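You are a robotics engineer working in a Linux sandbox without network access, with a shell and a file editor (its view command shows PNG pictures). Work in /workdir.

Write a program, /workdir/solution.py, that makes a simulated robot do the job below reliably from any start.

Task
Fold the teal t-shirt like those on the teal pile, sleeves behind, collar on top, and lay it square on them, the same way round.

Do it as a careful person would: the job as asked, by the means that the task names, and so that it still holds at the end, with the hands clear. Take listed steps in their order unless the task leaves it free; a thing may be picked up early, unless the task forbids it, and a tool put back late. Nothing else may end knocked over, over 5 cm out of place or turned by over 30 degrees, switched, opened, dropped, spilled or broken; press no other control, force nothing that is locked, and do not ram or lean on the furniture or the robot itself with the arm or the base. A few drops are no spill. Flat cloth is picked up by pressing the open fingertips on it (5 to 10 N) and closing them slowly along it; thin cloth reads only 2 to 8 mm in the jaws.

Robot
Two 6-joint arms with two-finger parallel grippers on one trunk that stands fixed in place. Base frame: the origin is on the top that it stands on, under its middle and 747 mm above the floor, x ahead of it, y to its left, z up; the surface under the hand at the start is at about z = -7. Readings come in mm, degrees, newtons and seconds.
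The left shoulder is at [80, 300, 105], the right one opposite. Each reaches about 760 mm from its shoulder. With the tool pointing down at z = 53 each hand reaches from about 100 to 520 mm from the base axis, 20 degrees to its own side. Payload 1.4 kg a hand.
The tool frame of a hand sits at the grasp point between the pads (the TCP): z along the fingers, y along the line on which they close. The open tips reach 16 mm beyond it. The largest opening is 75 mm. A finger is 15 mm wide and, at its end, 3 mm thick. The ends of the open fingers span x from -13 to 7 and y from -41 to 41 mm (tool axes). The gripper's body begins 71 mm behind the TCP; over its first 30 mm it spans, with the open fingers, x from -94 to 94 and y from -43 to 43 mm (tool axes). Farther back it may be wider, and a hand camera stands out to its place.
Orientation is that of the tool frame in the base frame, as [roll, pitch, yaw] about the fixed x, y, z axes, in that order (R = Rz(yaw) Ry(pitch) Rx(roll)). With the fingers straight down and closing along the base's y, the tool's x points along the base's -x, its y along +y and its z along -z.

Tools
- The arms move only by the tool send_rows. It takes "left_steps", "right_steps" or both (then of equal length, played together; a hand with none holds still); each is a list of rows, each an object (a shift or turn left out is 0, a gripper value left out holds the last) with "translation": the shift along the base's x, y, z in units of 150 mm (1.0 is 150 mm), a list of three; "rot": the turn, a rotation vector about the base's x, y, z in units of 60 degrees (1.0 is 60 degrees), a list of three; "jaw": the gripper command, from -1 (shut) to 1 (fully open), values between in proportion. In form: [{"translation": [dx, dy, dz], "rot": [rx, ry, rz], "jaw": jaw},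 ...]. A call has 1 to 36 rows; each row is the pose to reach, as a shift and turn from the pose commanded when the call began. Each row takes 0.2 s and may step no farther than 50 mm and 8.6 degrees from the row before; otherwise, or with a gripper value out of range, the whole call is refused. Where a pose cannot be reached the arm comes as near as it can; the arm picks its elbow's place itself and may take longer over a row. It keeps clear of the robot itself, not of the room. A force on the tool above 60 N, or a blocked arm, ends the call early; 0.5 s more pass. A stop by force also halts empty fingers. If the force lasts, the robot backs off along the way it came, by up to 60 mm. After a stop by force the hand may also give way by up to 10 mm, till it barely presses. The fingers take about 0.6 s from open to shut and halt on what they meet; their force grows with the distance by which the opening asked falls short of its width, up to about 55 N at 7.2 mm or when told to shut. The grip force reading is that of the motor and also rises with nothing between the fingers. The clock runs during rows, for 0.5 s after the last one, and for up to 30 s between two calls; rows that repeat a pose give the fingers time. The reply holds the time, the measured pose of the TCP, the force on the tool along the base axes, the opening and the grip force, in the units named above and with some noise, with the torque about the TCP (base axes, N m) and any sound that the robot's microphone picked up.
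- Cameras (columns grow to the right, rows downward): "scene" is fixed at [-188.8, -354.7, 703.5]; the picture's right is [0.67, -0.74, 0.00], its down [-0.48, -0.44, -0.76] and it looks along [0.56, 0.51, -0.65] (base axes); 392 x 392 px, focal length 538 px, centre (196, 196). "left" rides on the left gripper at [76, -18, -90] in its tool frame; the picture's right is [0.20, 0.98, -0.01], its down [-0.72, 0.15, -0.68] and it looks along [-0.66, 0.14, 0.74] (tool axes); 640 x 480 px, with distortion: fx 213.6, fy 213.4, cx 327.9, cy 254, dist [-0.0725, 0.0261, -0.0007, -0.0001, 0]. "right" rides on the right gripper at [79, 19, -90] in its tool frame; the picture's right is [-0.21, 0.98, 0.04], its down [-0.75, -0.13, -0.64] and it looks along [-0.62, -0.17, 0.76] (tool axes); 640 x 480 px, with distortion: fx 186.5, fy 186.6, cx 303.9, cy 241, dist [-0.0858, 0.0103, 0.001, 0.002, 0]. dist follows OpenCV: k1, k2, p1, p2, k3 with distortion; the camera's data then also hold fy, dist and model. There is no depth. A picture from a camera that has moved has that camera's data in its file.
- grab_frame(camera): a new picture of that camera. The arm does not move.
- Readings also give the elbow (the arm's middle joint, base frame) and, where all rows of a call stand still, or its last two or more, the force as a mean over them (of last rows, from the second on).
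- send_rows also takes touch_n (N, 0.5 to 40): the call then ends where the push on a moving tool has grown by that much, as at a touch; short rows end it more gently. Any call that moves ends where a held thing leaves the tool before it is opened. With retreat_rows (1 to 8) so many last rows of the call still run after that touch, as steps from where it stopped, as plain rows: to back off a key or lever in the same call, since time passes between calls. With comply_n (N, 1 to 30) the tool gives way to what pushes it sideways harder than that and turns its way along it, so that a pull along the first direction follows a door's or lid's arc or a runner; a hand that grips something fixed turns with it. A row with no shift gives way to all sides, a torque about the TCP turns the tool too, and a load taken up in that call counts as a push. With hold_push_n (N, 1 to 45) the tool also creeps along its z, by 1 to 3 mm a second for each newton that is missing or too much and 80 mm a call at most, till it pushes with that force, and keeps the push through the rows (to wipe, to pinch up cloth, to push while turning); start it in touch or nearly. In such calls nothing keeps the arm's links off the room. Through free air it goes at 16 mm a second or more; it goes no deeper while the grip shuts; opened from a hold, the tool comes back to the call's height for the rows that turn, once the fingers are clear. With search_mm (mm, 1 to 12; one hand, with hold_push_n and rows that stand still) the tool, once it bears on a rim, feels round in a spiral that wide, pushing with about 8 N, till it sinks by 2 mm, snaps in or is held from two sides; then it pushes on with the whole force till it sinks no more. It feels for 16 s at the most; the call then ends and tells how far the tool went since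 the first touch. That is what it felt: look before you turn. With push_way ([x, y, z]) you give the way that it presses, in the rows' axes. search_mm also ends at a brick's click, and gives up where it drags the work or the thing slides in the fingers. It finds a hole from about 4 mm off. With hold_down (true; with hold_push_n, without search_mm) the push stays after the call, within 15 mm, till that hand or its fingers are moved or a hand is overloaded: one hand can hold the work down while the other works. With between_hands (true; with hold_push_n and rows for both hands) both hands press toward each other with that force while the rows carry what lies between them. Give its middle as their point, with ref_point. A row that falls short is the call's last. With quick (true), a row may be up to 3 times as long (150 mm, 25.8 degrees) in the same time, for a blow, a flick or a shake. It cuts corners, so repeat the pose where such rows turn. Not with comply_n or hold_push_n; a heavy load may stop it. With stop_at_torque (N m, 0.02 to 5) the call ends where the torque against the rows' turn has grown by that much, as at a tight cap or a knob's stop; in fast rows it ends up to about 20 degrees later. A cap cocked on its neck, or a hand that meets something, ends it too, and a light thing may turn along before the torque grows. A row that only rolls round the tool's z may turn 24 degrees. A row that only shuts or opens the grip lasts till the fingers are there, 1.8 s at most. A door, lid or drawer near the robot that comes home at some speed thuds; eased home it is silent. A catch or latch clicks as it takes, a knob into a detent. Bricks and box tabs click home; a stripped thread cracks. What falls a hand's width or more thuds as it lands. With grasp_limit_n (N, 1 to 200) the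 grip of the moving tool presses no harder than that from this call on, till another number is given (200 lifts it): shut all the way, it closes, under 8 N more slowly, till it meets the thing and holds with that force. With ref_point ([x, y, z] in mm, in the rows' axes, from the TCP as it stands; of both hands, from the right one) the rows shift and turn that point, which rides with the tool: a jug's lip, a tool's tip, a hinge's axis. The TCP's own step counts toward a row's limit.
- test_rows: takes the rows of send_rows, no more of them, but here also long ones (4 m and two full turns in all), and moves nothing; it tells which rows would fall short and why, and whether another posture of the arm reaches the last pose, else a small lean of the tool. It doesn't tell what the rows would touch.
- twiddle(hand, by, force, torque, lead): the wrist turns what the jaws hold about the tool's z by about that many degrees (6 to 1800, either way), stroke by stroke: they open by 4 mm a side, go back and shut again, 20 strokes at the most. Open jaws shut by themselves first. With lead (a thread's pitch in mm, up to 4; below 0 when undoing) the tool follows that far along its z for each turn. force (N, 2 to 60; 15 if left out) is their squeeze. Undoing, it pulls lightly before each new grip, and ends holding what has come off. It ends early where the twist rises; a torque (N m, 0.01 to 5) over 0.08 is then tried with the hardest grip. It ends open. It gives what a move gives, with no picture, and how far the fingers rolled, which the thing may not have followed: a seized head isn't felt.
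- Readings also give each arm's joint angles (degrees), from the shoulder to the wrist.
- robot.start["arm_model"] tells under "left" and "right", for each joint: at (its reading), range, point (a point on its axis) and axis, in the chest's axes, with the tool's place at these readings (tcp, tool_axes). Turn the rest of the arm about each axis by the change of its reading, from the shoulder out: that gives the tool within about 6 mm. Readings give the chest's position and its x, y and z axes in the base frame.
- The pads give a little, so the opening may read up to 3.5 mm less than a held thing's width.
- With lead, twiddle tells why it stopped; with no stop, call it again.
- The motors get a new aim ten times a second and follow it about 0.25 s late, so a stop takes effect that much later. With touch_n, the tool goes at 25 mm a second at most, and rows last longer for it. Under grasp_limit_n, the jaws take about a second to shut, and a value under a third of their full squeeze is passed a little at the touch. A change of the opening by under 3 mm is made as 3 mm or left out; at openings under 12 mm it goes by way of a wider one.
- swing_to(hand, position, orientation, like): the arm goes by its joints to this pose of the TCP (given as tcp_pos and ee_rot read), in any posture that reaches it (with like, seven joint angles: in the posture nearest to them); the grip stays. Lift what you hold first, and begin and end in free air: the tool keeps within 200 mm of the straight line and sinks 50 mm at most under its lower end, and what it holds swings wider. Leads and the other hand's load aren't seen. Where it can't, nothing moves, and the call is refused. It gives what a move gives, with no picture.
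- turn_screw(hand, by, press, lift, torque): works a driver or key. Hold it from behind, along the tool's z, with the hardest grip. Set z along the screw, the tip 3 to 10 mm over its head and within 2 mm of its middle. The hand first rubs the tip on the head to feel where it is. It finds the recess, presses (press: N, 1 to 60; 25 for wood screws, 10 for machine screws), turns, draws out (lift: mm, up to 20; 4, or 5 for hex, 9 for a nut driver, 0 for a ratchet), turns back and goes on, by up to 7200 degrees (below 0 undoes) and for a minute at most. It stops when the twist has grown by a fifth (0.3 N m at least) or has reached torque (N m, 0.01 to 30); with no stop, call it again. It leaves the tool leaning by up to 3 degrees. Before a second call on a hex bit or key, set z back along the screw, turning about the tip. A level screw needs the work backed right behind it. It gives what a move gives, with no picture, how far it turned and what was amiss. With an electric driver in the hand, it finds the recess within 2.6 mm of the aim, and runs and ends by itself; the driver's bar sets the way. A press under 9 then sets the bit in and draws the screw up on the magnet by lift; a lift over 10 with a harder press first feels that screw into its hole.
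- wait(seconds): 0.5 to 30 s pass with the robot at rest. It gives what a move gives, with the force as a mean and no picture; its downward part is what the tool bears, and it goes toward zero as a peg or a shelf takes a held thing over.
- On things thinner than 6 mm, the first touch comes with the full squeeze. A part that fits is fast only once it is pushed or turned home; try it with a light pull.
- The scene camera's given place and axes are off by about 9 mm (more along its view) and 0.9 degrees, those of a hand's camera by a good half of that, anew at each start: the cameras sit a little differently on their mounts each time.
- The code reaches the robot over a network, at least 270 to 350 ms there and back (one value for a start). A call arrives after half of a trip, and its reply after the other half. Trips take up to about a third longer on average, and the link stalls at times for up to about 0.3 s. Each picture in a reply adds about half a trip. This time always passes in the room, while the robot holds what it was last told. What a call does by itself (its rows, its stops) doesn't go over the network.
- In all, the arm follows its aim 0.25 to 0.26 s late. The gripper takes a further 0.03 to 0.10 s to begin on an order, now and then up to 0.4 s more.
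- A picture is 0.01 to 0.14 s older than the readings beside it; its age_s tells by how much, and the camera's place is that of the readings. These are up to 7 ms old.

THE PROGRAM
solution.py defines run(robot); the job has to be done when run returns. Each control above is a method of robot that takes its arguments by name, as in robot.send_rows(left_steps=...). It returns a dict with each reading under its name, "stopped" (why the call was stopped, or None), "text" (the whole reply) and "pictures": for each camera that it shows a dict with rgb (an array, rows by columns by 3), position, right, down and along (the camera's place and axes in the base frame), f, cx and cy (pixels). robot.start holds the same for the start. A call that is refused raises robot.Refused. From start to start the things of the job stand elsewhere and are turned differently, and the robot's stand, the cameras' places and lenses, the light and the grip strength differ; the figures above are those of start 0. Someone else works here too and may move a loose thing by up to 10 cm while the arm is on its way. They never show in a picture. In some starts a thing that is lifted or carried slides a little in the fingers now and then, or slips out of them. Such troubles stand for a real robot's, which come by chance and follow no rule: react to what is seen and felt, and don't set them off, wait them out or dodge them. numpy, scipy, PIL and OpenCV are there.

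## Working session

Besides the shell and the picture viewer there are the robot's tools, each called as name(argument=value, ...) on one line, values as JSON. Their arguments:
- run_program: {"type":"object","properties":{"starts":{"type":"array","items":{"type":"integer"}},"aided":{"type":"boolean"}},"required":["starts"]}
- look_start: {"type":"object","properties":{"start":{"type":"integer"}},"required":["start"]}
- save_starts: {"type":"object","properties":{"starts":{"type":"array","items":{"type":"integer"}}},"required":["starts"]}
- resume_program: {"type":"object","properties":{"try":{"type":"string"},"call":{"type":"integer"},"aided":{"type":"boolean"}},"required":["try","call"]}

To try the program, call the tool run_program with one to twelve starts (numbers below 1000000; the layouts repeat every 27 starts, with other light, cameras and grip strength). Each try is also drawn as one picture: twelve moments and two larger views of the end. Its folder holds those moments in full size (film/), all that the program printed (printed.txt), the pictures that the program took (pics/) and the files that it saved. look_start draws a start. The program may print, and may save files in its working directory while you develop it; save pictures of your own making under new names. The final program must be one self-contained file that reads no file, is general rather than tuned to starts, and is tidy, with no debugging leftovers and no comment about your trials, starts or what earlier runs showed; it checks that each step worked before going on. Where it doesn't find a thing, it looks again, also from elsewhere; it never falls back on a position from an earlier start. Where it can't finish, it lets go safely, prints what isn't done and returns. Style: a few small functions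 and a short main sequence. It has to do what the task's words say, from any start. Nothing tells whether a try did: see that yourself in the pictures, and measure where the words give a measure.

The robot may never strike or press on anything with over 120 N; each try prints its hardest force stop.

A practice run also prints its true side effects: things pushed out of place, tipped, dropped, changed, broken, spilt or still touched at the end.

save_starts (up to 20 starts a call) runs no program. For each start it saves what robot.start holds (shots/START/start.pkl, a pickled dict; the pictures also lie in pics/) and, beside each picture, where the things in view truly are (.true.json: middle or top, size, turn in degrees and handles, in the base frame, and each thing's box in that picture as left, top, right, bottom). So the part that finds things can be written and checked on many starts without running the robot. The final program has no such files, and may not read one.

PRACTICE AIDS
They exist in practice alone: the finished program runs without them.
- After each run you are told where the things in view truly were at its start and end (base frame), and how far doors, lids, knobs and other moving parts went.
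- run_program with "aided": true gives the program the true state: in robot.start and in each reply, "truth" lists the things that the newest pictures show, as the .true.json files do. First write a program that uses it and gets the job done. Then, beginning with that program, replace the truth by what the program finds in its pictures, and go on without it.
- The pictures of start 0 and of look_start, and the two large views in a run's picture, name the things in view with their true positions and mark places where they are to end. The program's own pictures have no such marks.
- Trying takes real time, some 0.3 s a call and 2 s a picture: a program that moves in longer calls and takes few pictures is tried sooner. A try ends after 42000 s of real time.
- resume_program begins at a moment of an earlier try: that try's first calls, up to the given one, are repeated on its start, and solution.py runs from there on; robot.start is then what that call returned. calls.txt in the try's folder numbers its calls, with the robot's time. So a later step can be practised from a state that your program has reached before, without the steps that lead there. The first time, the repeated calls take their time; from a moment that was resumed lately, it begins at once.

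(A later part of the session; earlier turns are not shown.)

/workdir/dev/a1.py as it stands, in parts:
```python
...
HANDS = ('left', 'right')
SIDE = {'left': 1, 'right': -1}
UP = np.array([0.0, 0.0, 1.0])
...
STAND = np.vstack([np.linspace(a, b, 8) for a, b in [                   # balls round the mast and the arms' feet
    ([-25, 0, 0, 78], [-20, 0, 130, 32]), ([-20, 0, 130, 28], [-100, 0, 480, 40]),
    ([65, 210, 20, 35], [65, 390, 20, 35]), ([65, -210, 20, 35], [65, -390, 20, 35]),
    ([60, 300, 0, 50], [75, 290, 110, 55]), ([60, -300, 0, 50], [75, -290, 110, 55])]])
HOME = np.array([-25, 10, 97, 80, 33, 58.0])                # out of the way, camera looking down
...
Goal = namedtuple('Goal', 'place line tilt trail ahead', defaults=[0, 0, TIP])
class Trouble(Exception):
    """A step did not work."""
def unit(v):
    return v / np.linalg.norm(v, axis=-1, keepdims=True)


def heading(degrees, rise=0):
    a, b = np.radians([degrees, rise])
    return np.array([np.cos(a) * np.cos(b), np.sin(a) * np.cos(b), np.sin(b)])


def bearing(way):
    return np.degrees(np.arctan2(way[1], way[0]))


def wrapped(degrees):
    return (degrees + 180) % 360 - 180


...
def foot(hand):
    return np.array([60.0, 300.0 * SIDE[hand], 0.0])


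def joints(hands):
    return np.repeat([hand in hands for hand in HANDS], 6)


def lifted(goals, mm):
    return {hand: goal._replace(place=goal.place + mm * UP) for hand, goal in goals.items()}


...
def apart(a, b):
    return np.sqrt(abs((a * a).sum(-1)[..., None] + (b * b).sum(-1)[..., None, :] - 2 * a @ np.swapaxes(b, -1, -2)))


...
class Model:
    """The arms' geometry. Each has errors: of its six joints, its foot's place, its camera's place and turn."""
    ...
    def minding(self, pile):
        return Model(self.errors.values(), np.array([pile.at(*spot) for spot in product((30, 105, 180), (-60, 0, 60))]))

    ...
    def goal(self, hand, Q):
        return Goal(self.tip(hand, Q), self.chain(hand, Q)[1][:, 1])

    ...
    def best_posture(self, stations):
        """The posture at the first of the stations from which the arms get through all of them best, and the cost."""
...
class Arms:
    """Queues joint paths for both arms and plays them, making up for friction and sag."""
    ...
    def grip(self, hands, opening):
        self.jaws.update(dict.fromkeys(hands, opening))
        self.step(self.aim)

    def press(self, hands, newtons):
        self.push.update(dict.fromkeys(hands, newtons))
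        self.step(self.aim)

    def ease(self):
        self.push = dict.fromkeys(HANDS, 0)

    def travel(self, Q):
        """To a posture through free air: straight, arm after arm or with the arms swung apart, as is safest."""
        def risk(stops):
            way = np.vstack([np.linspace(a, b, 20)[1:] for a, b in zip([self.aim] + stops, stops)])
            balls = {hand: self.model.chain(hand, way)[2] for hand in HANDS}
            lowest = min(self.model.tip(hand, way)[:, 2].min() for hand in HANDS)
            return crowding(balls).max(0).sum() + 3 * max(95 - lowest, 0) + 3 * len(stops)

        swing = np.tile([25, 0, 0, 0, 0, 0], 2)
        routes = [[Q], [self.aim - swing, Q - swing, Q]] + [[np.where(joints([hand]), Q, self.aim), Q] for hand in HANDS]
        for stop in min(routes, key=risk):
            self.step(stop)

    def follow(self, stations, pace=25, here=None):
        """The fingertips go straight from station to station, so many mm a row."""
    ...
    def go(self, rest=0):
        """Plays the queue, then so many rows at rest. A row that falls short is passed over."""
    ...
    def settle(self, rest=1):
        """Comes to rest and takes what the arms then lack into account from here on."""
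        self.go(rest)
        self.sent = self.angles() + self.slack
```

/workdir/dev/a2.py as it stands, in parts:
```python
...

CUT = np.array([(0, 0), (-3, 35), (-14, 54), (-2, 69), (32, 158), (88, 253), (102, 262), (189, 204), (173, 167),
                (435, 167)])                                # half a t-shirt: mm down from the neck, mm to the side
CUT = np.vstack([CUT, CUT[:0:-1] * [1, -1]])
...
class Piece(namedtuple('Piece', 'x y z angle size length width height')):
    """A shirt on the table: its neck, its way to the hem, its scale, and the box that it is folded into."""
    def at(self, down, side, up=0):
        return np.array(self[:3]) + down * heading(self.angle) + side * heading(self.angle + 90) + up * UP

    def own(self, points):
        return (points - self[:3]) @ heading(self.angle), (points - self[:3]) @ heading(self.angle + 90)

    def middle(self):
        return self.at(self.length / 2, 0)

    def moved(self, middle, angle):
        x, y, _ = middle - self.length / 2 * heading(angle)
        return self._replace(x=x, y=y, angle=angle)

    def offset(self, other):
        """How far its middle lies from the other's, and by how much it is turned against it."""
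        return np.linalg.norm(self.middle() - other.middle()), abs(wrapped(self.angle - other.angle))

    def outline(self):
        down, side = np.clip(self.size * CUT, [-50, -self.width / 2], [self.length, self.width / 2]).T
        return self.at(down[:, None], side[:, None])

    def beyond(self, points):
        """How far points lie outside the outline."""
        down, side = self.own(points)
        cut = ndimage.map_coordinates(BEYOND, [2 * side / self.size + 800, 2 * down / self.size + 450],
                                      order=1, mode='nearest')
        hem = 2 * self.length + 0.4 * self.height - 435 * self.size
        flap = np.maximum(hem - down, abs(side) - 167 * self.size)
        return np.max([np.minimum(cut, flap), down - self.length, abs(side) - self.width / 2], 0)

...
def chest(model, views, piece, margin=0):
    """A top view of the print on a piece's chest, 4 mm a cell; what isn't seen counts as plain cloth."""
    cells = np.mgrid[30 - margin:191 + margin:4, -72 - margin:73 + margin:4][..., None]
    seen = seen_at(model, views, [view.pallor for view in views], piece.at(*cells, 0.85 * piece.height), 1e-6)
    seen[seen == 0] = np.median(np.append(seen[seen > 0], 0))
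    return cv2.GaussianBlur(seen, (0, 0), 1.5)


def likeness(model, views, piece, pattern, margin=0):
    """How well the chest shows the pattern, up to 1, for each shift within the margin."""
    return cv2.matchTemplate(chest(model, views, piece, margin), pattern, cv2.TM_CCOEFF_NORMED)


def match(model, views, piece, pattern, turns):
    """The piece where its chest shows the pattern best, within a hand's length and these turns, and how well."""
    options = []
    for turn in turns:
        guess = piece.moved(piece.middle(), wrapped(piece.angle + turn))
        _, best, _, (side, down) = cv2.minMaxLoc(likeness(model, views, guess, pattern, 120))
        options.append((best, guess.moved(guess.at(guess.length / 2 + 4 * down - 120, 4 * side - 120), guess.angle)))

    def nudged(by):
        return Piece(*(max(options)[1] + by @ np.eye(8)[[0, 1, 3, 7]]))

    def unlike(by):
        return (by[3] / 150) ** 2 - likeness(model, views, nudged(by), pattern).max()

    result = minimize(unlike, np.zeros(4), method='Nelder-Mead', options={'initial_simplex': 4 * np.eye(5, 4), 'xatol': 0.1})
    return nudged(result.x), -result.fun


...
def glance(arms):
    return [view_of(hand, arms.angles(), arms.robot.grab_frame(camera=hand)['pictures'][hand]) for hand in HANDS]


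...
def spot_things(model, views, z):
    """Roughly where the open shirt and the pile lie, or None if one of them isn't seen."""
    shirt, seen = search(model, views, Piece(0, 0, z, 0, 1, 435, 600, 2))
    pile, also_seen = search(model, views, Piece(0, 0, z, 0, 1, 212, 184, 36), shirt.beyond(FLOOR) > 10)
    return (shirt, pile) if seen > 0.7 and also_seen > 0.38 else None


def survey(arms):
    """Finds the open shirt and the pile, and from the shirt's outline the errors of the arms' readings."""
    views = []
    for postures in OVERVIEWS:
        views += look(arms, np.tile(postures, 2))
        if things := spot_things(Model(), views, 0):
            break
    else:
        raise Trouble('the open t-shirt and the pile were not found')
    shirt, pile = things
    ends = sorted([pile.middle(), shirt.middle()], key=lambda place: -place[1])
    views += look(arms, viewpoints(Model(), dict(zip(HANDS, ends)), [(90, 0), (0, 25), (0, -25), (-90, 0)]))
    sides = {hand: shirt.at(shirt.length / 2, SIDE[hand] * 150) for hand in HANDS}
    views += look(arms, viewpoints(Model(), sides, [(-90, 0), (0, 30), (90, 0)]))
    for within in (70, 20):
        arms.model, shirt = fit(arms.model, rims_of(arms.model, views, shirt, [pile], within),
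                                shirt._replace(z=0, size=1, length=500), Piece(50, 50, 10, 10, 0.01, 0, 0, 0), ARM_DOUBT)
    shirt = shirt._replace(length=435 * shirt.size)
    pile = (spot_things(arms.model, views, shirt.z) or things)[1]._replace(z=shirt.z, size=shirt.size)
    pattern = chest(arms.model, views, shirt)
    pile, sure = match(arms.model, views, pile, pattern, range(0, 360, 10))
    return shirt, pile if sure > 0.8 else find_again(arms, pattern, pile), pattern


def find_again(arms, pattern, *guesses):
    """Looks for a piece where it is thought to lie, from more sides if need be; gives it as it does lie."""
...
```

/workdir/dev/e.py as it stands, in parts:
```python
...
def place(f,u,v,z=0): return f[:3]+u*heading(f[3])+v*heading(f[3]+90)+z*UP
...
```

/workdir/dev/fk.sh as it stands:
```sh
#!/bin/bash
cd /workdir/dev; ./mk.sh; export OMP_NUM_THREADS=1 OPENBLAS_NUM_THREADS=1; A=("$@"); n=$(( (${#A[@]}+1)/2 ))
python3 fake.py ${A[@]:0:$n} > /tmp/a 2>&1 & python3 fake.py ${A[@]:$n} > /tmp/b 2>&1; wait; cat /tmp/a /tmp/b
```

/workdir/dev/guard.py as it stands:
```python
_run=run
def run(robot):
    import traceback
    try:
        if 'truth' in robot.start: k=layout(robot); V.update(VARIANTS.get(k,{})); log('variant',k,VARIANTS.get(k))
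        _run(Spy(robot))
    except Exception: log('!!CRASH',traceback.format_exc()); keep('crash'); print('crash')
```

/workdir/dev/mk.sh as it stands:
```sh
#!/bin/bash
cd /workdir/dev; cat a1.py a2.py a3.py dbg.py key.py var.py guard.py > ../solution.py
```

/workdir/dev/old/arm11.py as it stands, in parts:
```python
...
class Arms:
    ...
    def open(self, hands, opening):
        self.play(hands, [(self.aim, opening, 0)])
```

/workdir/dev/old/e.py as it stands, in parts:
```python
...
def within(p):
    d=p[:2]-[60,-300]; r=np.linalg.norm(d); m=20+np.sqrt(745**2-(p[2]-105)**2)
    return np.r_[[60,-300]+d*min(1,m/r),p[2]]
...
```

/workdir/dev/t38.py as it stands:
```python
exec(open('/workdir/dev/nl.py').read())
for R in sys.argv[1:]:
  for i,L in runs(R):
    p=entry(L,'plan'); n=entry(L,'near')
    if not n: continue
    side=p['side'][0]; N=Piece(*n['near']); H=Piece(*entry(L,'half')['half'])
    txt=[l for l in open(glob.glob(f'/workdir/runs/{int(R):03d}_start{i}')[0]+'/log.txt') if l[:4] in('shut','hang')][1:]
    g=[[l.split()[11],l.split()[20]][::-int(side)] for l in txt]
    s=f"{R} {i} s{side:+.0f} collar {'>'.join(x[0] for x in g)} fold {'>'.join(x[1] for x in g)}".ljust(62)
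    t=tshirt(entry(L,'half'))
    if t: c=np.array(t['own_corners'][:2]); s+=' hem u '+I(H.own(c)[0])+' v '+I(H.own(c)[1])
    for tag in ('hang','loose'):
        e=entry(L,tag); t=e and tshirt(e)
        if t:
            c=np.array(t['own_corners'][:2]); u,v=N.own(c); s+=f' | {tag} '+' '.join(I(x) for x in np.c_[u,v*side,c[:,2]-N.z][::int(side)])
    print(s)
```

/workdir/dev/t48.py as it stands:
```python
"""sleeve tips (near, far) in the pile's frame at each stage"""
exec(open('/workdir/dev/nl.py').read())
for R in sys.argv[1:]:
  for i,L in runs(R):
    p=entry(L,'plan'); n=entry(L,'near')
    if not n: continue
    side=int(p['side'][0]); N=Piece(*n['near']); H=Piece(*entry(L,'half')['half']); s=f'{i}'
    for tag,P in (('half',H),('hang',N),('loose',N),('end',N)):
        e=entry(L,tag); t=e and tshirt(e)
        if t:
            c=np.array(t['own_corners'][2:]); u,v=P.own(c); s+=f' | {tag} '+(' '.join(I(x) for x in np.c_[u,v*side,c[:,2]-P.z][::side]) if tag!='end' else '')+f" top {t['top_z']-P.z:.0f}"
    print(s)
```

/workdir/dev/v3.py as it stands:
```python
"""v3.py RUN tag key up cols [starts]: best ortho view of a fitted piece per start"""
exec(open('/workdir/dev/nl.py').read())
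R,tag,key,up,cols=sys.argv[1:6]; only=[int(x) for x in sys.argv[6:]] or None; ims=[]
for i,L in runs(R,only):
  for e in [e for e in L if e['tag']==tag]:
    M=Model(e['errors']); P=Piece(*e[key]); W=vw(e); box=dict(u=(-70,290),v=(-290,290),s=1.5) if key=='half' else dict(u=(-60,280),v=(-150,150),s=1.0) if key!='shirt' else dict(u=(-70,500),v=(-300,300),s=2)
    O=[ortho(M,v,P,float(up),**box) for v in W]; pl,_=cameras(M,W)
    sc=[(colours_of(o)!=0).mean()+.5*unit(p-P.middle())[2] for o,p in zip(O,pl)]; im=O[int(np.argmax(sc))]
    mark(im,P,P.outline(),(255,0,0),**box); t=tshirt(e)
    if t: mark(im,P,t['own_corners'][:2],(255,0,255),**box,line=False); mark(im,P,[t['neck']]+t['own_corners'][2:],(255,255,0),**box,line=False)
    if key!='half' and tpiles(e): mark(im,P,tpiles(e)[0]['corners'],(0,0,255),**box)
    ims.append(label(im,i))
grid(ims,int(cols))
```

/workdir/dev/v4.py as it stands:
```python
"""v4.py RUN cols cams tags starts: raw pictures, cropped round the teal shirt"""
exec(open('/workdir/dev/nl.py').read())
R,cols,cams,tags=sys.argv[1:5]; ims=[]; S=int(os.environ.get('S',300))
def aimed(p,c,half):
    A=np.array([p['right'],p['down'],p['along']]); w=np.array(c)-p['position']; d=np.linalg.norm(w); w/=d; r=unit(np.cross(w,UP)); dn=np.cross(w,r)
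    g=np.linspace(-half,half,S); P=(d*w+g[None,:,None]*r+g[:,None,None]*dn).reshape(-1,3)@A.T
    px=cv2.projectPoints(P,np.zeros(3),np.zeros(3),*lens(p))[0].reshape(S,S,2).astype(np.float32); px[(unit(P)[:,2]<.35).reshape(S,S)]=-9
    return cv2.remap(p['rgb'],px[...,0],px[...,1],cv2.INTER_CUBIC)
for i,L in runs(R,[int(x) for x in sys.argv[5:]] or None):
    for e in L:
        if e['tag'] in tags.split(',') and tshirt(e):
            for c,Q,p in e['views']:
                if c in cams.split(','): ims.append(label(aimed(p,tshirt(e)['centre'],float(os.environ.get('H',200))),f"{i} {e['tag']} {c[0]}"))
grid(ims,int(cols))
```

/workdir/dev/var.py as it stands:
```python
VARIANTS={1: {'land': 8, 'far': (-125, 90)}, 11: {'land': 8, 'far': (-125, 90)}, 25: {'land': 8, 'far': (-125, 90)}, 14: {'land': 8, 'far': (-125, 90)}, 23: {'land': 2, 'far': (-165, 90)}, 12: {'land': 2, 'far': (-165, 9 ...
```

View /workdir/dev/m.png

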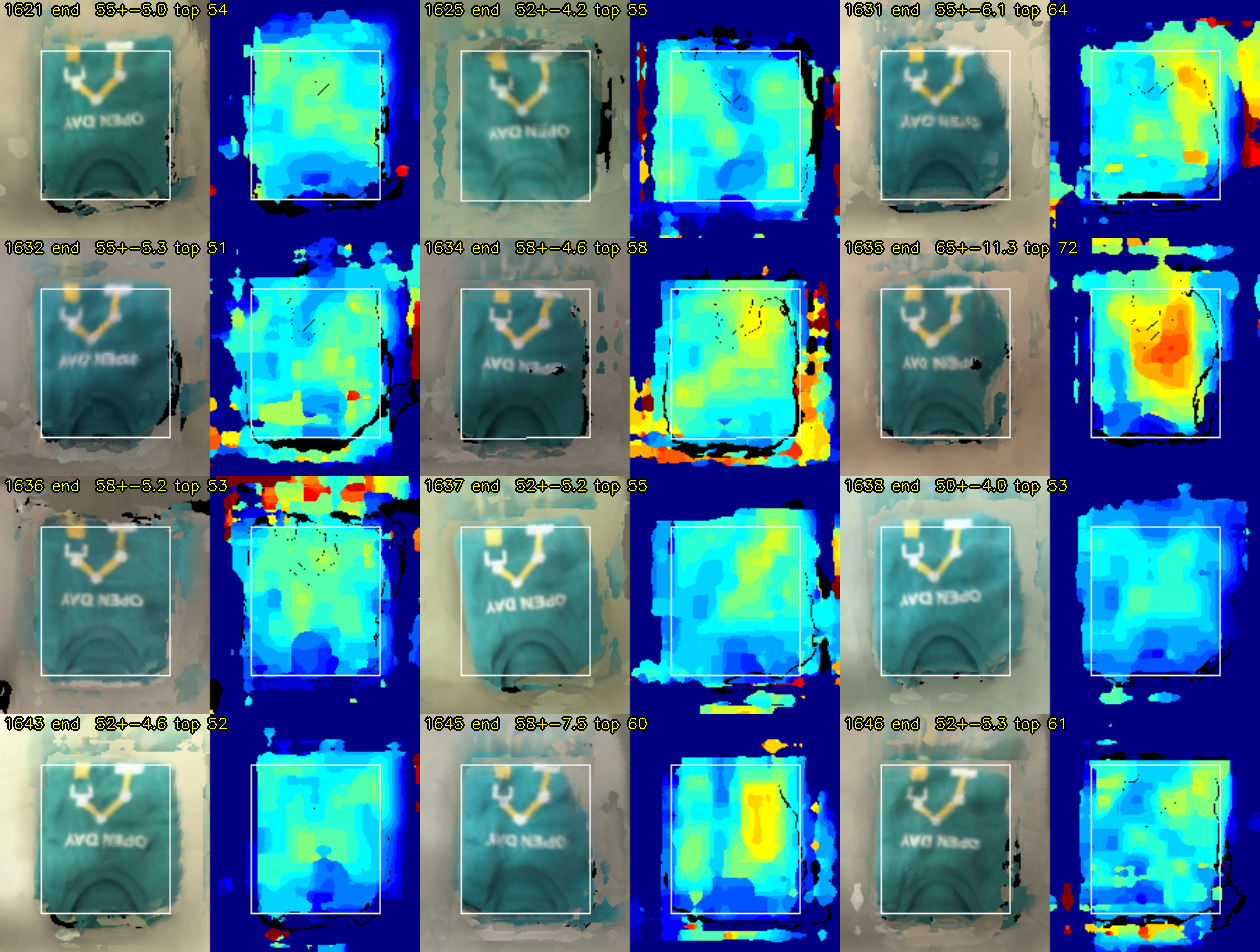

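```bash
cd /workdir/dev; export OMP_NUM_THREADS=1; python3 t38.py 27 | cut -c1-170; python3 t48.py 27 | cut -c1-140; S=310 H=230 python3 v4.py 27 4 scene,right hang,loose 1635 1632 1645; cp m.png m2.png; python3 v3.py 27 half half 8 3
```

```text
27 1621 s+1 collar 7.1>6.2 fold 5.6>5.3                        hem u (13,8) v (-160,164) | hang (26,101,109) (24,88,290) | loose (55,15,32) (8,18,38)
27 1625 s-1 collar 7.9>7.3 fold 4.0>3.5                        hem u (19,24) v (-162,158) | hang (-9,71,113) (28,76,291) | loose (8,-4,39) (12,40,48)
27 1631 s+1 collar 4.8>4.3 fold 4.1>3.1                        hem u (7,7) v (-149,131) | hang (34,93,100) (20,89,291) | loose (29,14,34) (9,41,36)
27 1632 s+1 collar 5.0>4.7 fold 5.2>4.7                        hem u (15,16) v (-170,151) | hang (21,76,120) (21,63,291) | loose (36,-23,33) (11,12,36)
27 1634 s+1 collar 4.4>4.1 fold 6.7>4.4                        hem u (4,61) v (-178,103) | hang (-3,105,110) (78,74,321) | loose (7,18,36) (63,54,53)
27 1635 s+1 collar 4.0>3.6 fold 4.6>4.0                        hem u (5,11) v (-160,165) | hang (54,151,131) (28,104,284) | loose (62,54,37) (26,1,43)
27 1636 s+1 collar 6.6>5.0 fold 6.2>4.8                        hem u (-9,28) v (-160,156) | hang (18,103,92) (28,113,295) | loose (21,5,38) (17,17,44)
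27 1637 s+1 collar 5.0>4.3 fold 6.5>5.0                        hem u (16,6) v (-168,155) | hang (-14,55,126) (7,48,302) | loose (33,-29,34) (6,-8,38)
27 1638 s+1 collar 6.3>4.8 fold 6.8>6.3                        hem u (36,30) v (-139,160) | hang (7,114,131) (27,86,300) | loose (44,13,33) (25,37,39)
27 1643 s+1 collar 6.8>6.2 fold 5.6>5.0                        hem u (14,6) v (-148,158) | hang (8,104,113) (13,88,295) | loose (13,-29,36) (3,16,35)
27 1645 s+1 collar 7.3>6.3 fold 4.0>3.9                        hem u (15,68) v (-174,120) | hang (-14,83,116) (61,76,325) | loose (10,13,35) (55,48,33)
27 1646 s+1 collar 5.4>4.9 fold 3.6>3.1                        hem u (23,-11) v (-174,147) | hang (35,92,99) (12,93,295) | loose (15,10,35) (-13,43,39)
1621 | half (121,220,-0) (113,-177,-0) top 26 | hang (91,93,196) (84,30,44) top 355 | loose (95,-50,47) (114,14,33) top 75 | end  top 54
1625 | half (108,179,2) (100,-171,2) top 29 | hang (75,86,204) (66,29,37) top 354 | loose (74,-39,49) (76,27,29) top 77 | end  top 55
1631 | half (116,185,0) (86,-187,0) top 33 | hang (103,94,195) (92,33,44) top 353 | loose (103,-35,55) (80,10,31) top 86 | end  top 64
1632 | half (107,175,-3) (104,-192,-3) top 25 | hang (78,73,206) (90,34,46) top 359 | loose (83,-53,53) (87,10,33) top 70 | end  top 51
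1634 | half (132,184,-1) (110,-196,-1) top 26 | hang (83,88,200) (48,21,50) top 359 | loose (79,-44,54) (72,18,29) top 77 | end  top 58
1635 | half (119,196,1) (110,-180,1) top 28 | hang (101,101,201) (69,15,68) top 364 | loose (119,-13,62) (83,7,33) top 95 | end  top 72
1636 | half (116,177,-1) (98,-177,-1) top 22 | hang (69,125,223) (108,9,42) top 349 | loose (89,-49,56) (113,14,37) top 73 | end  top 53
1637 | half (122,192,-2) (110,-196,-2) top 23 | hang (56,61,210) (41,5,67) top 376 | loose (104,-69,46) (81,4,31) top 74 | end  top 55
1638 | half (114,181,1) (95,-185,1) top 33 | hang (73,100,206) (61,44,53) top 363 | loose (88,-43,47) (99,12,31) top 74 | end  top 53
1643 | half (122,186,-1) (103,-178,-1) top 21 | hang (89,89,201) (63,33,45) top 359 | loose (96,-59,46) (66,17,28) top 74 | end  top 52
1645 | half (119,167,-3) (113,-177,-3) top 23 | hang (78,75,209) (44,16,53) top 360 | loose (95,-50,59) (56,0,30) top 80 | end  top 60
1646 | half (103,178,0) (96,-166,0) top 23 | hang (89,88,195) (95,41,45) top 353 | loose (80,-50,50) (111,29,34) top 81 | end  top 61
```

View /workdir/dev/m.png

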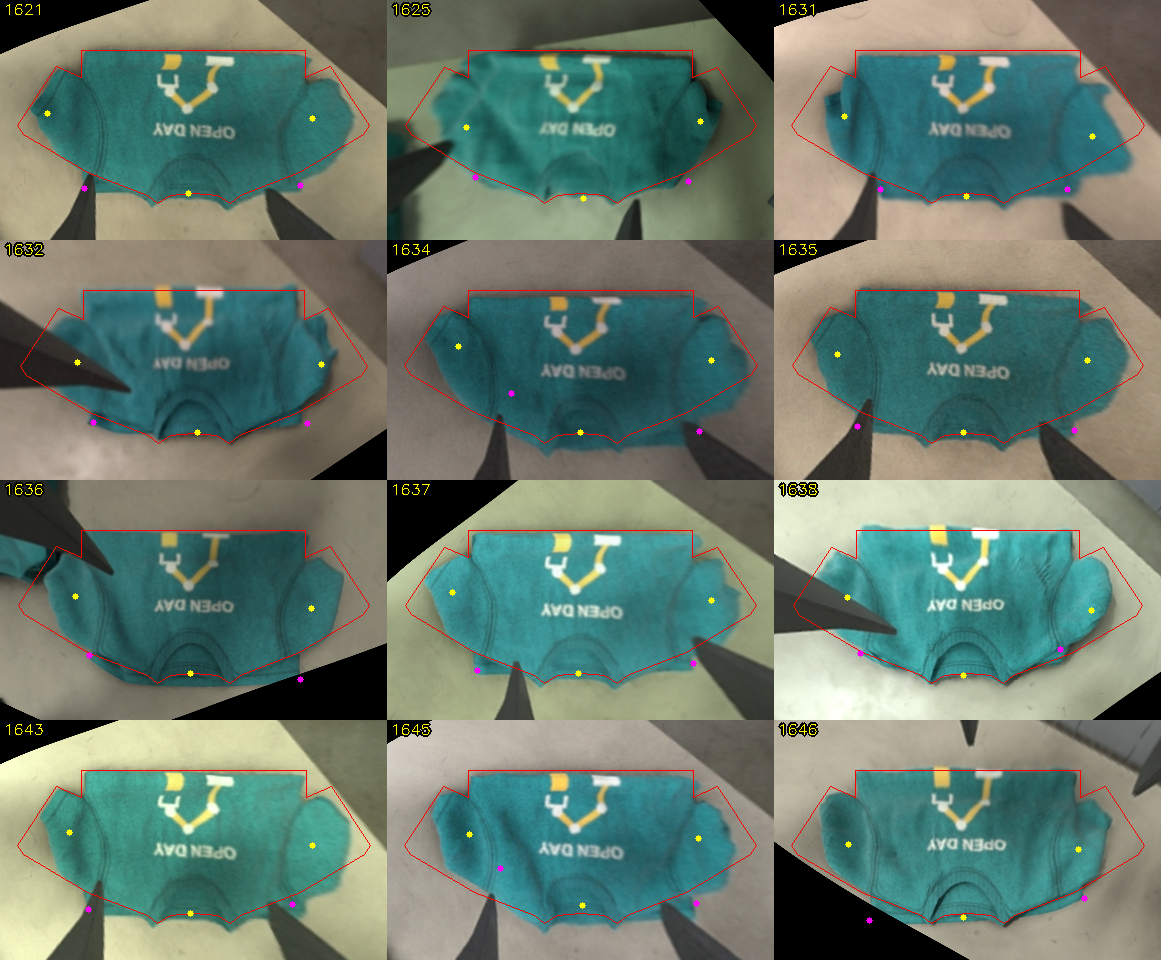

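```bash
cd /workdir/dev; export OMP_NUM_THREADS=1; for f in a1 a2 a3; do cp $f.py old/${f}_027.py; done; ls ../runs/027_start1635/pics | tail -5; cat ../runs/027_start1635/pics/$(ls ../runs/027_start1635/pics | grep json | tail -1) | tr -d ' \n' | cut -c1-700; echo
cat > a3.py <<'E'


# ---------------------------------------------------------------- the ways of the hands
# A way is a list of legs, a leg a list of stations, and a station holds a goal for each hand that takes part.

PINCH = 48                                                  # cloth gathered by the fingers for the side fold


def by_waist(shirt, down, up, taut=8):
    """Goals for hands that hold the shirt's two sides, so far down from its neck and up from the table."""
    return {hand: Goal(shirt.at(down, side * (140 * shirt.size + taut), up), heading(shirt.angle), 0.2 * side)
            for hand, side in SIDE.items()}


def by_ridge(piece, side, out, up, lean=0, stagger=0, trail=0):
    """Goals for hands that hold both ends of a side fold, so far out from the piece's middle line and up."""
    collar_end, fold_end = (39, 1.02 * up, lean + stagger, -0.3), (piece.length - 22, up, lean - stagger, 0.22)
    return {hand: Goal(piece.at(down, side * out, height), heading(piece.angle - side * 90, slope), side * tilt, trail)
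            for hand, (down, height, slope, tilt) in zip(HANDS, (fold_end, collar_end)[::side])}


def tilted(*legs):
    """The way with each hand tilted away from its arm's foot all along, if it has to reach far at the start."""
    tilts = {}
    for hand, (place, line, tilt, *_) in legs[0][0].items():
        out = place - foot(hand)
        tilts[hand] = np.interp(np.hypot(*out[:2]), (470, 640), (tilt, 0.72 * np.sign(np.cross(line, UP) @ out)))
    return [[{hand: goals[hand]._replace(tilt=tilts[hand]) for hand in HANDS} for goals in leg] for leg in legs]


def halving(shirt, half):
    """The way of the half fold: pinch the waist, lift, drape with the hem half underneath, leave."""
    fold = half.length - 3
    lift = [by_waist(shirt, fold - 5, 35, 4), by_waist(shirt, fold - 60, 250), by_waist(half, fold - 250, 250)]
    drape = [(-242, 205), (-166, 160), (-90, 100), (-48, 50), (-22, 16), (-17, 9, 4)]
    leave = [(10, 22, 4), (14, 110, 4)]
    return tilted([by_waist(shirt, fold, 0, 0)], lift,
                  *[[by_waist(half, fold + down, *rest) for down, *rest in leg] for leg in (drape, leave)])


def laying(half, pile, side):
    """The way of the side folds: pinch one, lift, trail the other flap over the pile, come back across it, leave."""
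    top = Piece(*pile.at(0, 3 + 10 * side, pile.height), *pile[3:])._replace(length=half.length)
    ridge, stagger = pile.width / 2 - 3, 10 * (side > 0)
    hang, end = ridge - PINCH / 2 - 3 + BODY * half.size, ridge - 15
    lift = [by_ridge(half, side, ridge - 3, 35), by_ridge(half, side, 20, 170, 15, stagger),
            by_ridge(top, side, 70, 310, 45, stagger)]
    legs = [[(-17, hang + 12, 50, 0, 38)], [(-ridge - 70, hang - 90, 50)], [(-40, 100, 45), (end - 42, 52, 35)],
            [(end - 12, 28, 35), (end, 15, 35)], [(end + 32, 32, 35), (end + 45, 95, 35)]]
    return tilted([by_ridge(half, side, ridge, 0)], lift, *[[by_ridge(top, side, *at) for at in leg] for leg in legs])


def drawing(pile, near, across):
    """The way of the left hand that slides the pile by its top; the cloth lags behind the fingers."""
    shift, turn = near.middle() - pile.middle(), 1.1 * (near.angle - pile.angle)
    start, shift = pile.middle() + pile.height * UP, shift + 18 * heading(bearing(shift))
    legs = [[{'left': Goal(start + part * shift, heading(pile.angle + part * turn + across))}]
            for part in np.linspace(0, 1, 5)]
    return legs + [[lifted(legs[-1][0], 80)]]


def pushing(stack, home):
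    """The way of the left hand that pushes the pile's lowest shirt along an arc, by a corner if the arc is tight."""
    distance, turn = stack.offset(home)[0], wrapped(home.angle - stack.angle)
    chord = np.clip(abs(turn) / 0.8, distance + 3, distance + 20)
    turn = np.clip(turn, -0.8 * chord, 0.8 * chord)
    course = bearing(home.middle() - stack.middle()) - 0.57 * turn
    behind = course + 180 + 30 * turn / chord
    if abs(turn) > 0.4 * chord:
        behind += 45 - (behind - stack.angle) % 90

    def station(part, clear, up=0):
        tips = []
        for way in (behind - 19, behind + 19):
            radius = np.linalg.norm(2 * heading(way - stack.angle)[:2] / [stack.length, stack.width], 6) ** -1
            tips.append((radius + clear) * heading(way + 0.95 * part * turn))
        gone = chord * part * np.sinc(part * turn / 360) / np.sinc(turn / 360) * heading(course + part * turn / 2)
        return {'left': Goal(stack.middle() + gone + np.mean(tips, 0) + (8 + up) * UP, unit(tips[0] - tips[1]), 0.25)}

    arc = [station(part, -12) for part in np.linspace(0, 1, 7)]
    return [[station(0, 35)], arc[:1], arc[1:4], arc[4:], [station(1, 30), station(1, 40, 110)]]


def milestones(way):
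    return [lifted(way[0][0], 95)] + 2 * way[0] + [leg[-1] for leg in way[1:-1]]


def effort(model, way):
    return model.best_posture(milestones(way))[1]


# ---------------------------------------------------------------- choosing where to work

def on_table(piece, shirt, pile):
    """Whether a piece stays on the part of the table that the shirt and the pile were seen to lie on."""
    beside = [shirt.at(*spot) for spot in product((50, 400), (-400, 400))]
    table = cv2.convexHull(np.vstack([shirt.outline(), pile.outline(), beside])[:, :2].astype(np.float32))
    return min(cv2.pointPolygonTest(table, point[:2].tolist(), True) for point in piece.outline()) > -25


def half_places(shirt, pile, near, side):
    """For each of several turns, the free place for the half-folded shirt that is most easily reached."""
    def strain(half):
        stations = [by_waist(half, half.length - back, 0) for back in (0, 250)] + 2 * [by_ridge(half, side, 90, 0)]
        return sum((np.linalg.norm(goals[hand].place - foot(hand)) - 400) ** 4 for goals in stations for hand in HANDS)

    def free(half):
        swept = half.at(*np.mgrid[-45:101:70, -240:241:40].reshape(2, -1, 1))
        gaps = (min(other.beyond(half.outline()).min(), half.beyond(other.outline()).min()) for other in (pile, near))
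        return (apart(swept, STAND[:, :3]) - STAND[:, 3]).min() > 20 and min(gaps) > 0 and on_table(half, shirt, pile)

    shape = shirt._replace(length=pile.length + 3, height=10)
    for turn in range(0, 57, 14):
        places = [shape.moved([x, y, 0], side * turn) for x, y in product(range(300, 500, 15), range(-300, 0, 15))]
        yield from islice(filter(free, sorted(places, key=strain)), 1)


def plan(model, shirt, pile):
    """Where to lay the half-folded shirt, where both hands can reach the pile, and which side they take."""
    side, angle = (1, max(pile.angle, 80)) if pile.angle > -30 else (-1, min(pile.angle, -50))
    options = []
    for near in [pile.moved([x, y, 0], angle) for y, x in product((180, 140), (420, 395, 370))] + [pile]:
        if on_table(near, shirt, pile) and min(options, default=[np.inf])[0] > 150:
            options += [(effort(model.minding(pile), halving(shirt, half)) + (half.angle - shirt.angle) ** 2 / 50
                         + effort(model.minding(near), laying(half, near, side)), half, near, side)
                        for half in half_places(shirt, pile, near, side)]
    if not options:
        raise Trouble('there is no room to fold the t-shirt')
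    return min(options)[1:]


# ---------------------------------------------------------------- handling cloth

def approach(arms, piece, pattern, way_for, opening):
    """Hovers at the start of the way for a piece, which is found anew if it has moved. Gives the way and the piece."""
    shift = np.inf
    for _ in range(4):
        way, arms.jaws = way_for(piece), dict.fromkeys(HANDS, opening)
        arms.travel(arms.model.best_posture(milestones(way))[0])
        arms.settle()
        if shift < 12 or likeness(arms.model, glance(arms), piece, pattern).max() > 0.6:
            return way, piece
        found = find_again(arms, pattern, piece)
        piece, shift = found._replace(height=piece.height), found.offset(piece)[0]
    raise Trouble('the t-shirts keep being moved')


def lower(arms, goals, newtons):
    """Sets the fingertips down gently and presses."""
    for height, pace in ((35, 20), (16, 8)):
        arms.follow([lifted(goals, height)], pace)
        arms.settle()
    arms.follow([lifted(goals, 3)], 6)
    for part in (0.25, 0.5, 0.75, 1):
        arms.press(goals, part * newtons)


def pinch(arms, goals, newtons, least):
    """Closes the fingertips slowly along the cloth; a hand that got too little spreads it and tries again."""
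    hands, opening = HANDS, arms.jaws['left']
    lower(arms, goals, newtons)
    for more in (0, 2, 4):
        for jog, gap in enumerate(np.r_[np.linspace(opening, 13, opening // 8), 0]):
            arms.push.update(dict.fromkeys(hands, newtons + more + 0.5 * (1 - jog % 2)))
            arms.grip(hands, gap)
        arms.go(2)
        hands = [hand for hand, gap in zip(HANDS, least) if arms.gap(hand) < gap - more / 4]
        if not hands:
            return arms.ease()
    raise Trouble('the fingers did not get hold of the cloth')


def carry(arms, way, pace):
    """Takes the pinched cloth along the way, feeling that it is still held, and lets it go at the end."""
    for count, leg in enumerate(way[1:-1]):
        if min(map(arms.gap, HANDS)) < 0.9:
            raise Trouble('the t-shirt slipped out of the fingers')
        arms.follow(leg, pace if count else 22, way[count][-1])
        arms.settle(1 if count else 3)
    arms.grip(HANDS, 27)
    arms.follow(way[-1])
    arms.go()


def pat(arms, stack, side):
    """Presses the side folds flat with the left hand."""
    spots = [{'left': Goal(stack.at(down, side * out, stack.height), heading(stack.angle))}
             for out, down in product((-42, -72, 38, 70), (168, 66))]
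    arms.jaws['left'] = 52
    arms.travel(arms.model.best_posture([lifted(spots[0], 75)] + spots[::3])[0])
    for goals in spots:
        arms.follow([lifted(goals, 55)])
        arms.follow([lifted(goals, -12)], 14)
        arms.press(goals, 9)
        arms.go(1)
        arms.ease()
        arms.follow([lifted(goals, 55)])


def let_go(arms):
    """Sets down what the hands hold, opens them and takes them out of the way."""
    arms.ease()
    with suppress(Trouble, arms.robot.Refused):
        if min(arms.jaws.values()) == 0:
            goals = {hand: arms.model.goal(hand, arms.aim) for hand in HANDS}
            goals = lifted(goals, min(80 - goals['left'].place[2], 0))
            arms.follow([goals], 12)
            arms.grip(HANDS, 40)
            arms.follow([lifted(goals, 90)])
        arms.travel(np.tile(HOME, 2))
        arms.go()


# ---------------------------------------------------------------- the job

def fold_in_half(arms, shirt, half, pattern):
    """Folds the hem half under the chest. Gives the shirt as it then lies."""
    way, _ = approach(arms, shirt, pattern, lambda piece: halving(piece, half), 40)
    pinch(arms, way[0][0], 5, (2.3, 2.3))
    carry(arms, way, 20)
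    return find_again(arms, pattern, half)


def draw_pile(arms, pile, near, pattern):
    """Slides the pile to where both hands reach it. Gives it as it then lies and as it lay."""
    def best_way(piece):
        return min((drawing(piece, near, across) for across in (0, 90)), key=lambda way: effort(arms.model, way))

    places = []
    while not pile.within(near, 35, 18):
        if len(places) == 3:
            raise Trouble('the pile could not be brought within reach')
        way, pile = approach(arms, pile, pattern, best_way, 75)
        places.append(pile)
        lower(arms, way[0][0], 7 + 3 * len(places))
        arms.go(2)
        arms.follow(sum(way[1:-1], []), 14)
        arms.go(1)
        arms.ease()
        arms.follow(way[-1])
        pile = find_again(arms, pattern, near, pile)._replace(height=near.height)
    return pile, (places + [pile])[0]


def fold_onto_pile(arms, half, pile, side, pattern):
    """Lays the half-folded shirt on the pile with both sides and sleeves underneath. Gives it as it then lies."""
    arms.model = arms.model.minding(pile)
    way, half = approach(arms, half, pattern, lambda piece: laying(piece, pile, side), PINCH)
    pinch(arms, way[0][0], 10, (3, 3.9)[::side])
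    carry(arms, way, 15)
    stack = pile._replace(height=pile.height + 16, length=half.length)
    pat(arms, stack, side)
    return find_again(arms, pattern, stack)


def push_back(arms, stack, pile, home, pattern):
    """Pushes the pile, with the new shirt as it lies on it, back to its place."""
    arms.model = Model(arms.model.errors.values())
    home = stack.moved(home.at(*pile.own(stack.middle())), stack.angle + home.angle - pile.angle)
    for _ in range(4):
        if not stack.within(home, 25, 16):
            way = pushing(stack, home)
            arms.travel(arms.model.best_posture(milestones(way))[0])
            lower(arms, way[0][0], 0)
            arms.follow(sum(way[1:-1], []), 12)
            arms.follow(way[-1])
            stack = find_again(arms, pattern, home, stack)
    if not stack.within(home, 45, 28):
        raise Trouble('the pile would not go back to its place')


def run(robot):
    arms, undone = Arms(robot), 'folding the t-shirt and laying it on the pile'
    try:
        shirt, pile, pattern = survey(arms)
        half, near, side = plan(arms.model, shirt, pile)
        arms.model = arms.model.minding(pile)
        half = fold_in_half(arms, shirt, half, pattern)
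        undone = 'folding the sides, laying the t-shirt on the pile and leaving the pile in its place'
        pile, home = draw_pile(arms, pile, near, pattern)
        stack = fold_onto_pile(arms, half, pile, side, pattern)
        undone = 'putting the pile back in its place'
        push_back(arms, stack, pile, home, pattern)
        undone = 'laying the t-shirt square on the pile'
        if not stack.within(pile, 25, 12):
            raise Trouble('it lies {:.0f} mm and {:.0f} degrees off'.format(*stack.offset(pile)))
    except (Trouble, robot.Refused) as trouble:
        print(f'Not done: {undone}; {trouble}.')
    finally:
        let_go(arms)
E
python3 - <<'E'
s=open('a2.py').read()
s=s.replace("""CUT = np.array([(0, 0), (-3, 35), (-14, 54), (-2, 69), (32, 158), (88, 253), (102, 262), (189, 204), (173, 167),
                (435, 167)])                                # half a t-shirt: mm down from the neck, mm to the side""",
"""HEM, BODY = 435, 167                                        # a t-shirt's length from the neck, and half its width
CUT = np.array([(0, 0), (-3, 35), (-14, 54), (-2, 69), (32, 158), (88, 253), (102, 262), (189, 204), (173, BODY),
                (HEM, BODY)])                               # half a t-shirt: mm down from the neck, mm to the side""")
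s=s.replace("435 * self.size","HEM * self.size").replace("167 * self.size","BODY * self.size").replace("1, 435, 600","1, HEM, 600").replace("435 * shirt.size","HEM * shirt.size")
s=s.replace("""    def outline(self):""","""    def within(self, other, mm, degrees):
        return np.less_equal(self.offset(other), (mm, degrees)).all()

    def outline(self):""")
s=s.replace("""    result = minimize(unlike, np.zeros(4), method='Nelder-Mead', options={'initial_simplex': 4 * np.eye(5, 4), 'xatol': 0.1})
""","""    result = minimize(unlike, np.zeros(4), method='Nelder-Mead',
                      options={'initial_simplex': 4 * np.eye(5, 4), 'xatol': 0.1})
""")
open('a2.py','w').write(s)
s=open('a1.py').read()
s=s.replace("""        routes = [[Q], [self.aim - swing, Q - swing, Q]] + [[np.where(joints([hand]), Q, self.aim), Q] for hand in HANDS]
""","""        routes = [[Q], [self.aim - swing, Q - swing, Q]]
        routes += [[np.where(joints([hand]), Q, self.aim), Q] for hand in HANDS]
""")
open('a1.py','w').write(s)
open('var.py','w').write('VARIANTS={}; V={}\n')
E
cat a1.py a2.py a3.py | awk 'length>120{print FILENAME": "NR": "length}'; cat a1.py a2.py a3.py | wc -l; cat a1.py a2.py a3.py > /tmp/fin.py; python3 -m pyflakes /tmp/fin.py 2>&1 | head; (timeout 520 ./fk.sh 0 1 5 9 11 16 19 22 26 13 2>&1 | cut -c1-150 | tail)
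```

```text
147_right.png
149_left.json
149_left.png
150_right.json
150_right.png
{"position":[345.0,-299.3,340.3],"right":[0.9404,-0.3099,0.1404],"down":[-0.2514,-0.9111,-0.3268],"along":[0.2292,0.272,-0.9346],"f":209.6,"cx":324.6,"cy":244.9,"fy":209.8,"dist":[-0.0746,0.0267,-0.0007,-0.0002,0],"model":"radial","age_s":0.036}

-: 566: 121
874
python3.13: No module named pyflakes
0 sim 263 cpu 47 (387,331,-5) (420,180,80) (375,-135,42) 1 (0,37,28) (25,5,1,2,9,8) 140s:PILE-5l4 141s:23floor0.4 141s:PILE-29l4 146s:PILE-23l4
1 sim 264 cpu 41 (399,407,-11) (395,180,80) (360,-135,42) 1 (0,41,13) (29,7,1,2,9,8) 140s:PILE-6l4 142s:PILE-35l4 147s:PILE-20l4
5 sim 269 cpu 16 (598,207,-51) (370,180,-51) (390,-105,-42) -1 (0,42,143) (7,31,1,4,8,34) 106s:PILE-11l4
9 sim 265 cpu 41 (362,438,48) (370,180,80) (390,-135,42) 1 (0,35,51) (14,13,1,2,9,8) 141s:PILE-6l4 143s:PILE-12l4 148s:PILE-9l4
11 sim 259 cpu 46 (426,245,8) (420,180,80) (375,-135,42) 1 (0,36,28) (25,5,1,2,9,8) 139s:PILE-5l4 140s:23floor0.4 140s:PILE-29l4 145s:PILE-23l4
16 sim 198 cpu 11 (258,46,56) (258,46,56) (450,-240,56) 1 (29,22,50) (11,66,40,1,1,45) 57s:35floor0.5 102s:53floor0.4
19 sim 264 cpu 31 (378,412,-70) (395,180,-70) (390,-135,-28) -1 (0,54,93) (8,4,1,1,2,2)
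22 sim 264 cpu 27 (334,431,-3) (370,180,80) (390,-135,42) 1 (0,36,51) (14,13,1,2,9,8) 141s:PILE-6l4 142s:PILE-12l4 147s:PILE-9l4
26 sim 264 cpu 13 (411,438,64) (420,180,80) (345,-135,28) 1 (0,46,2) (10,6,1,2,9,8) 140s:PILE-12l4 145s:PILE-8l4
13 sim 262 cpu 37 (403,347,-2) (395,180,80) (360,-135,42) 1 (0,41,13) (29,7,1,2,9,8) 139s:PILE-6l4 141s:PILE-35l4 146s:PILE-20l4
```

```bash
cd /workdir/dev; sed -n 566p /tmp/fin.py; ./mk.sh
```

```text
                                shirt._replace(z=0, size=1, length=500), Piece(50, 50, 10, 10, 0.01, 0, 0, 0), ARM_DOUBT)
```

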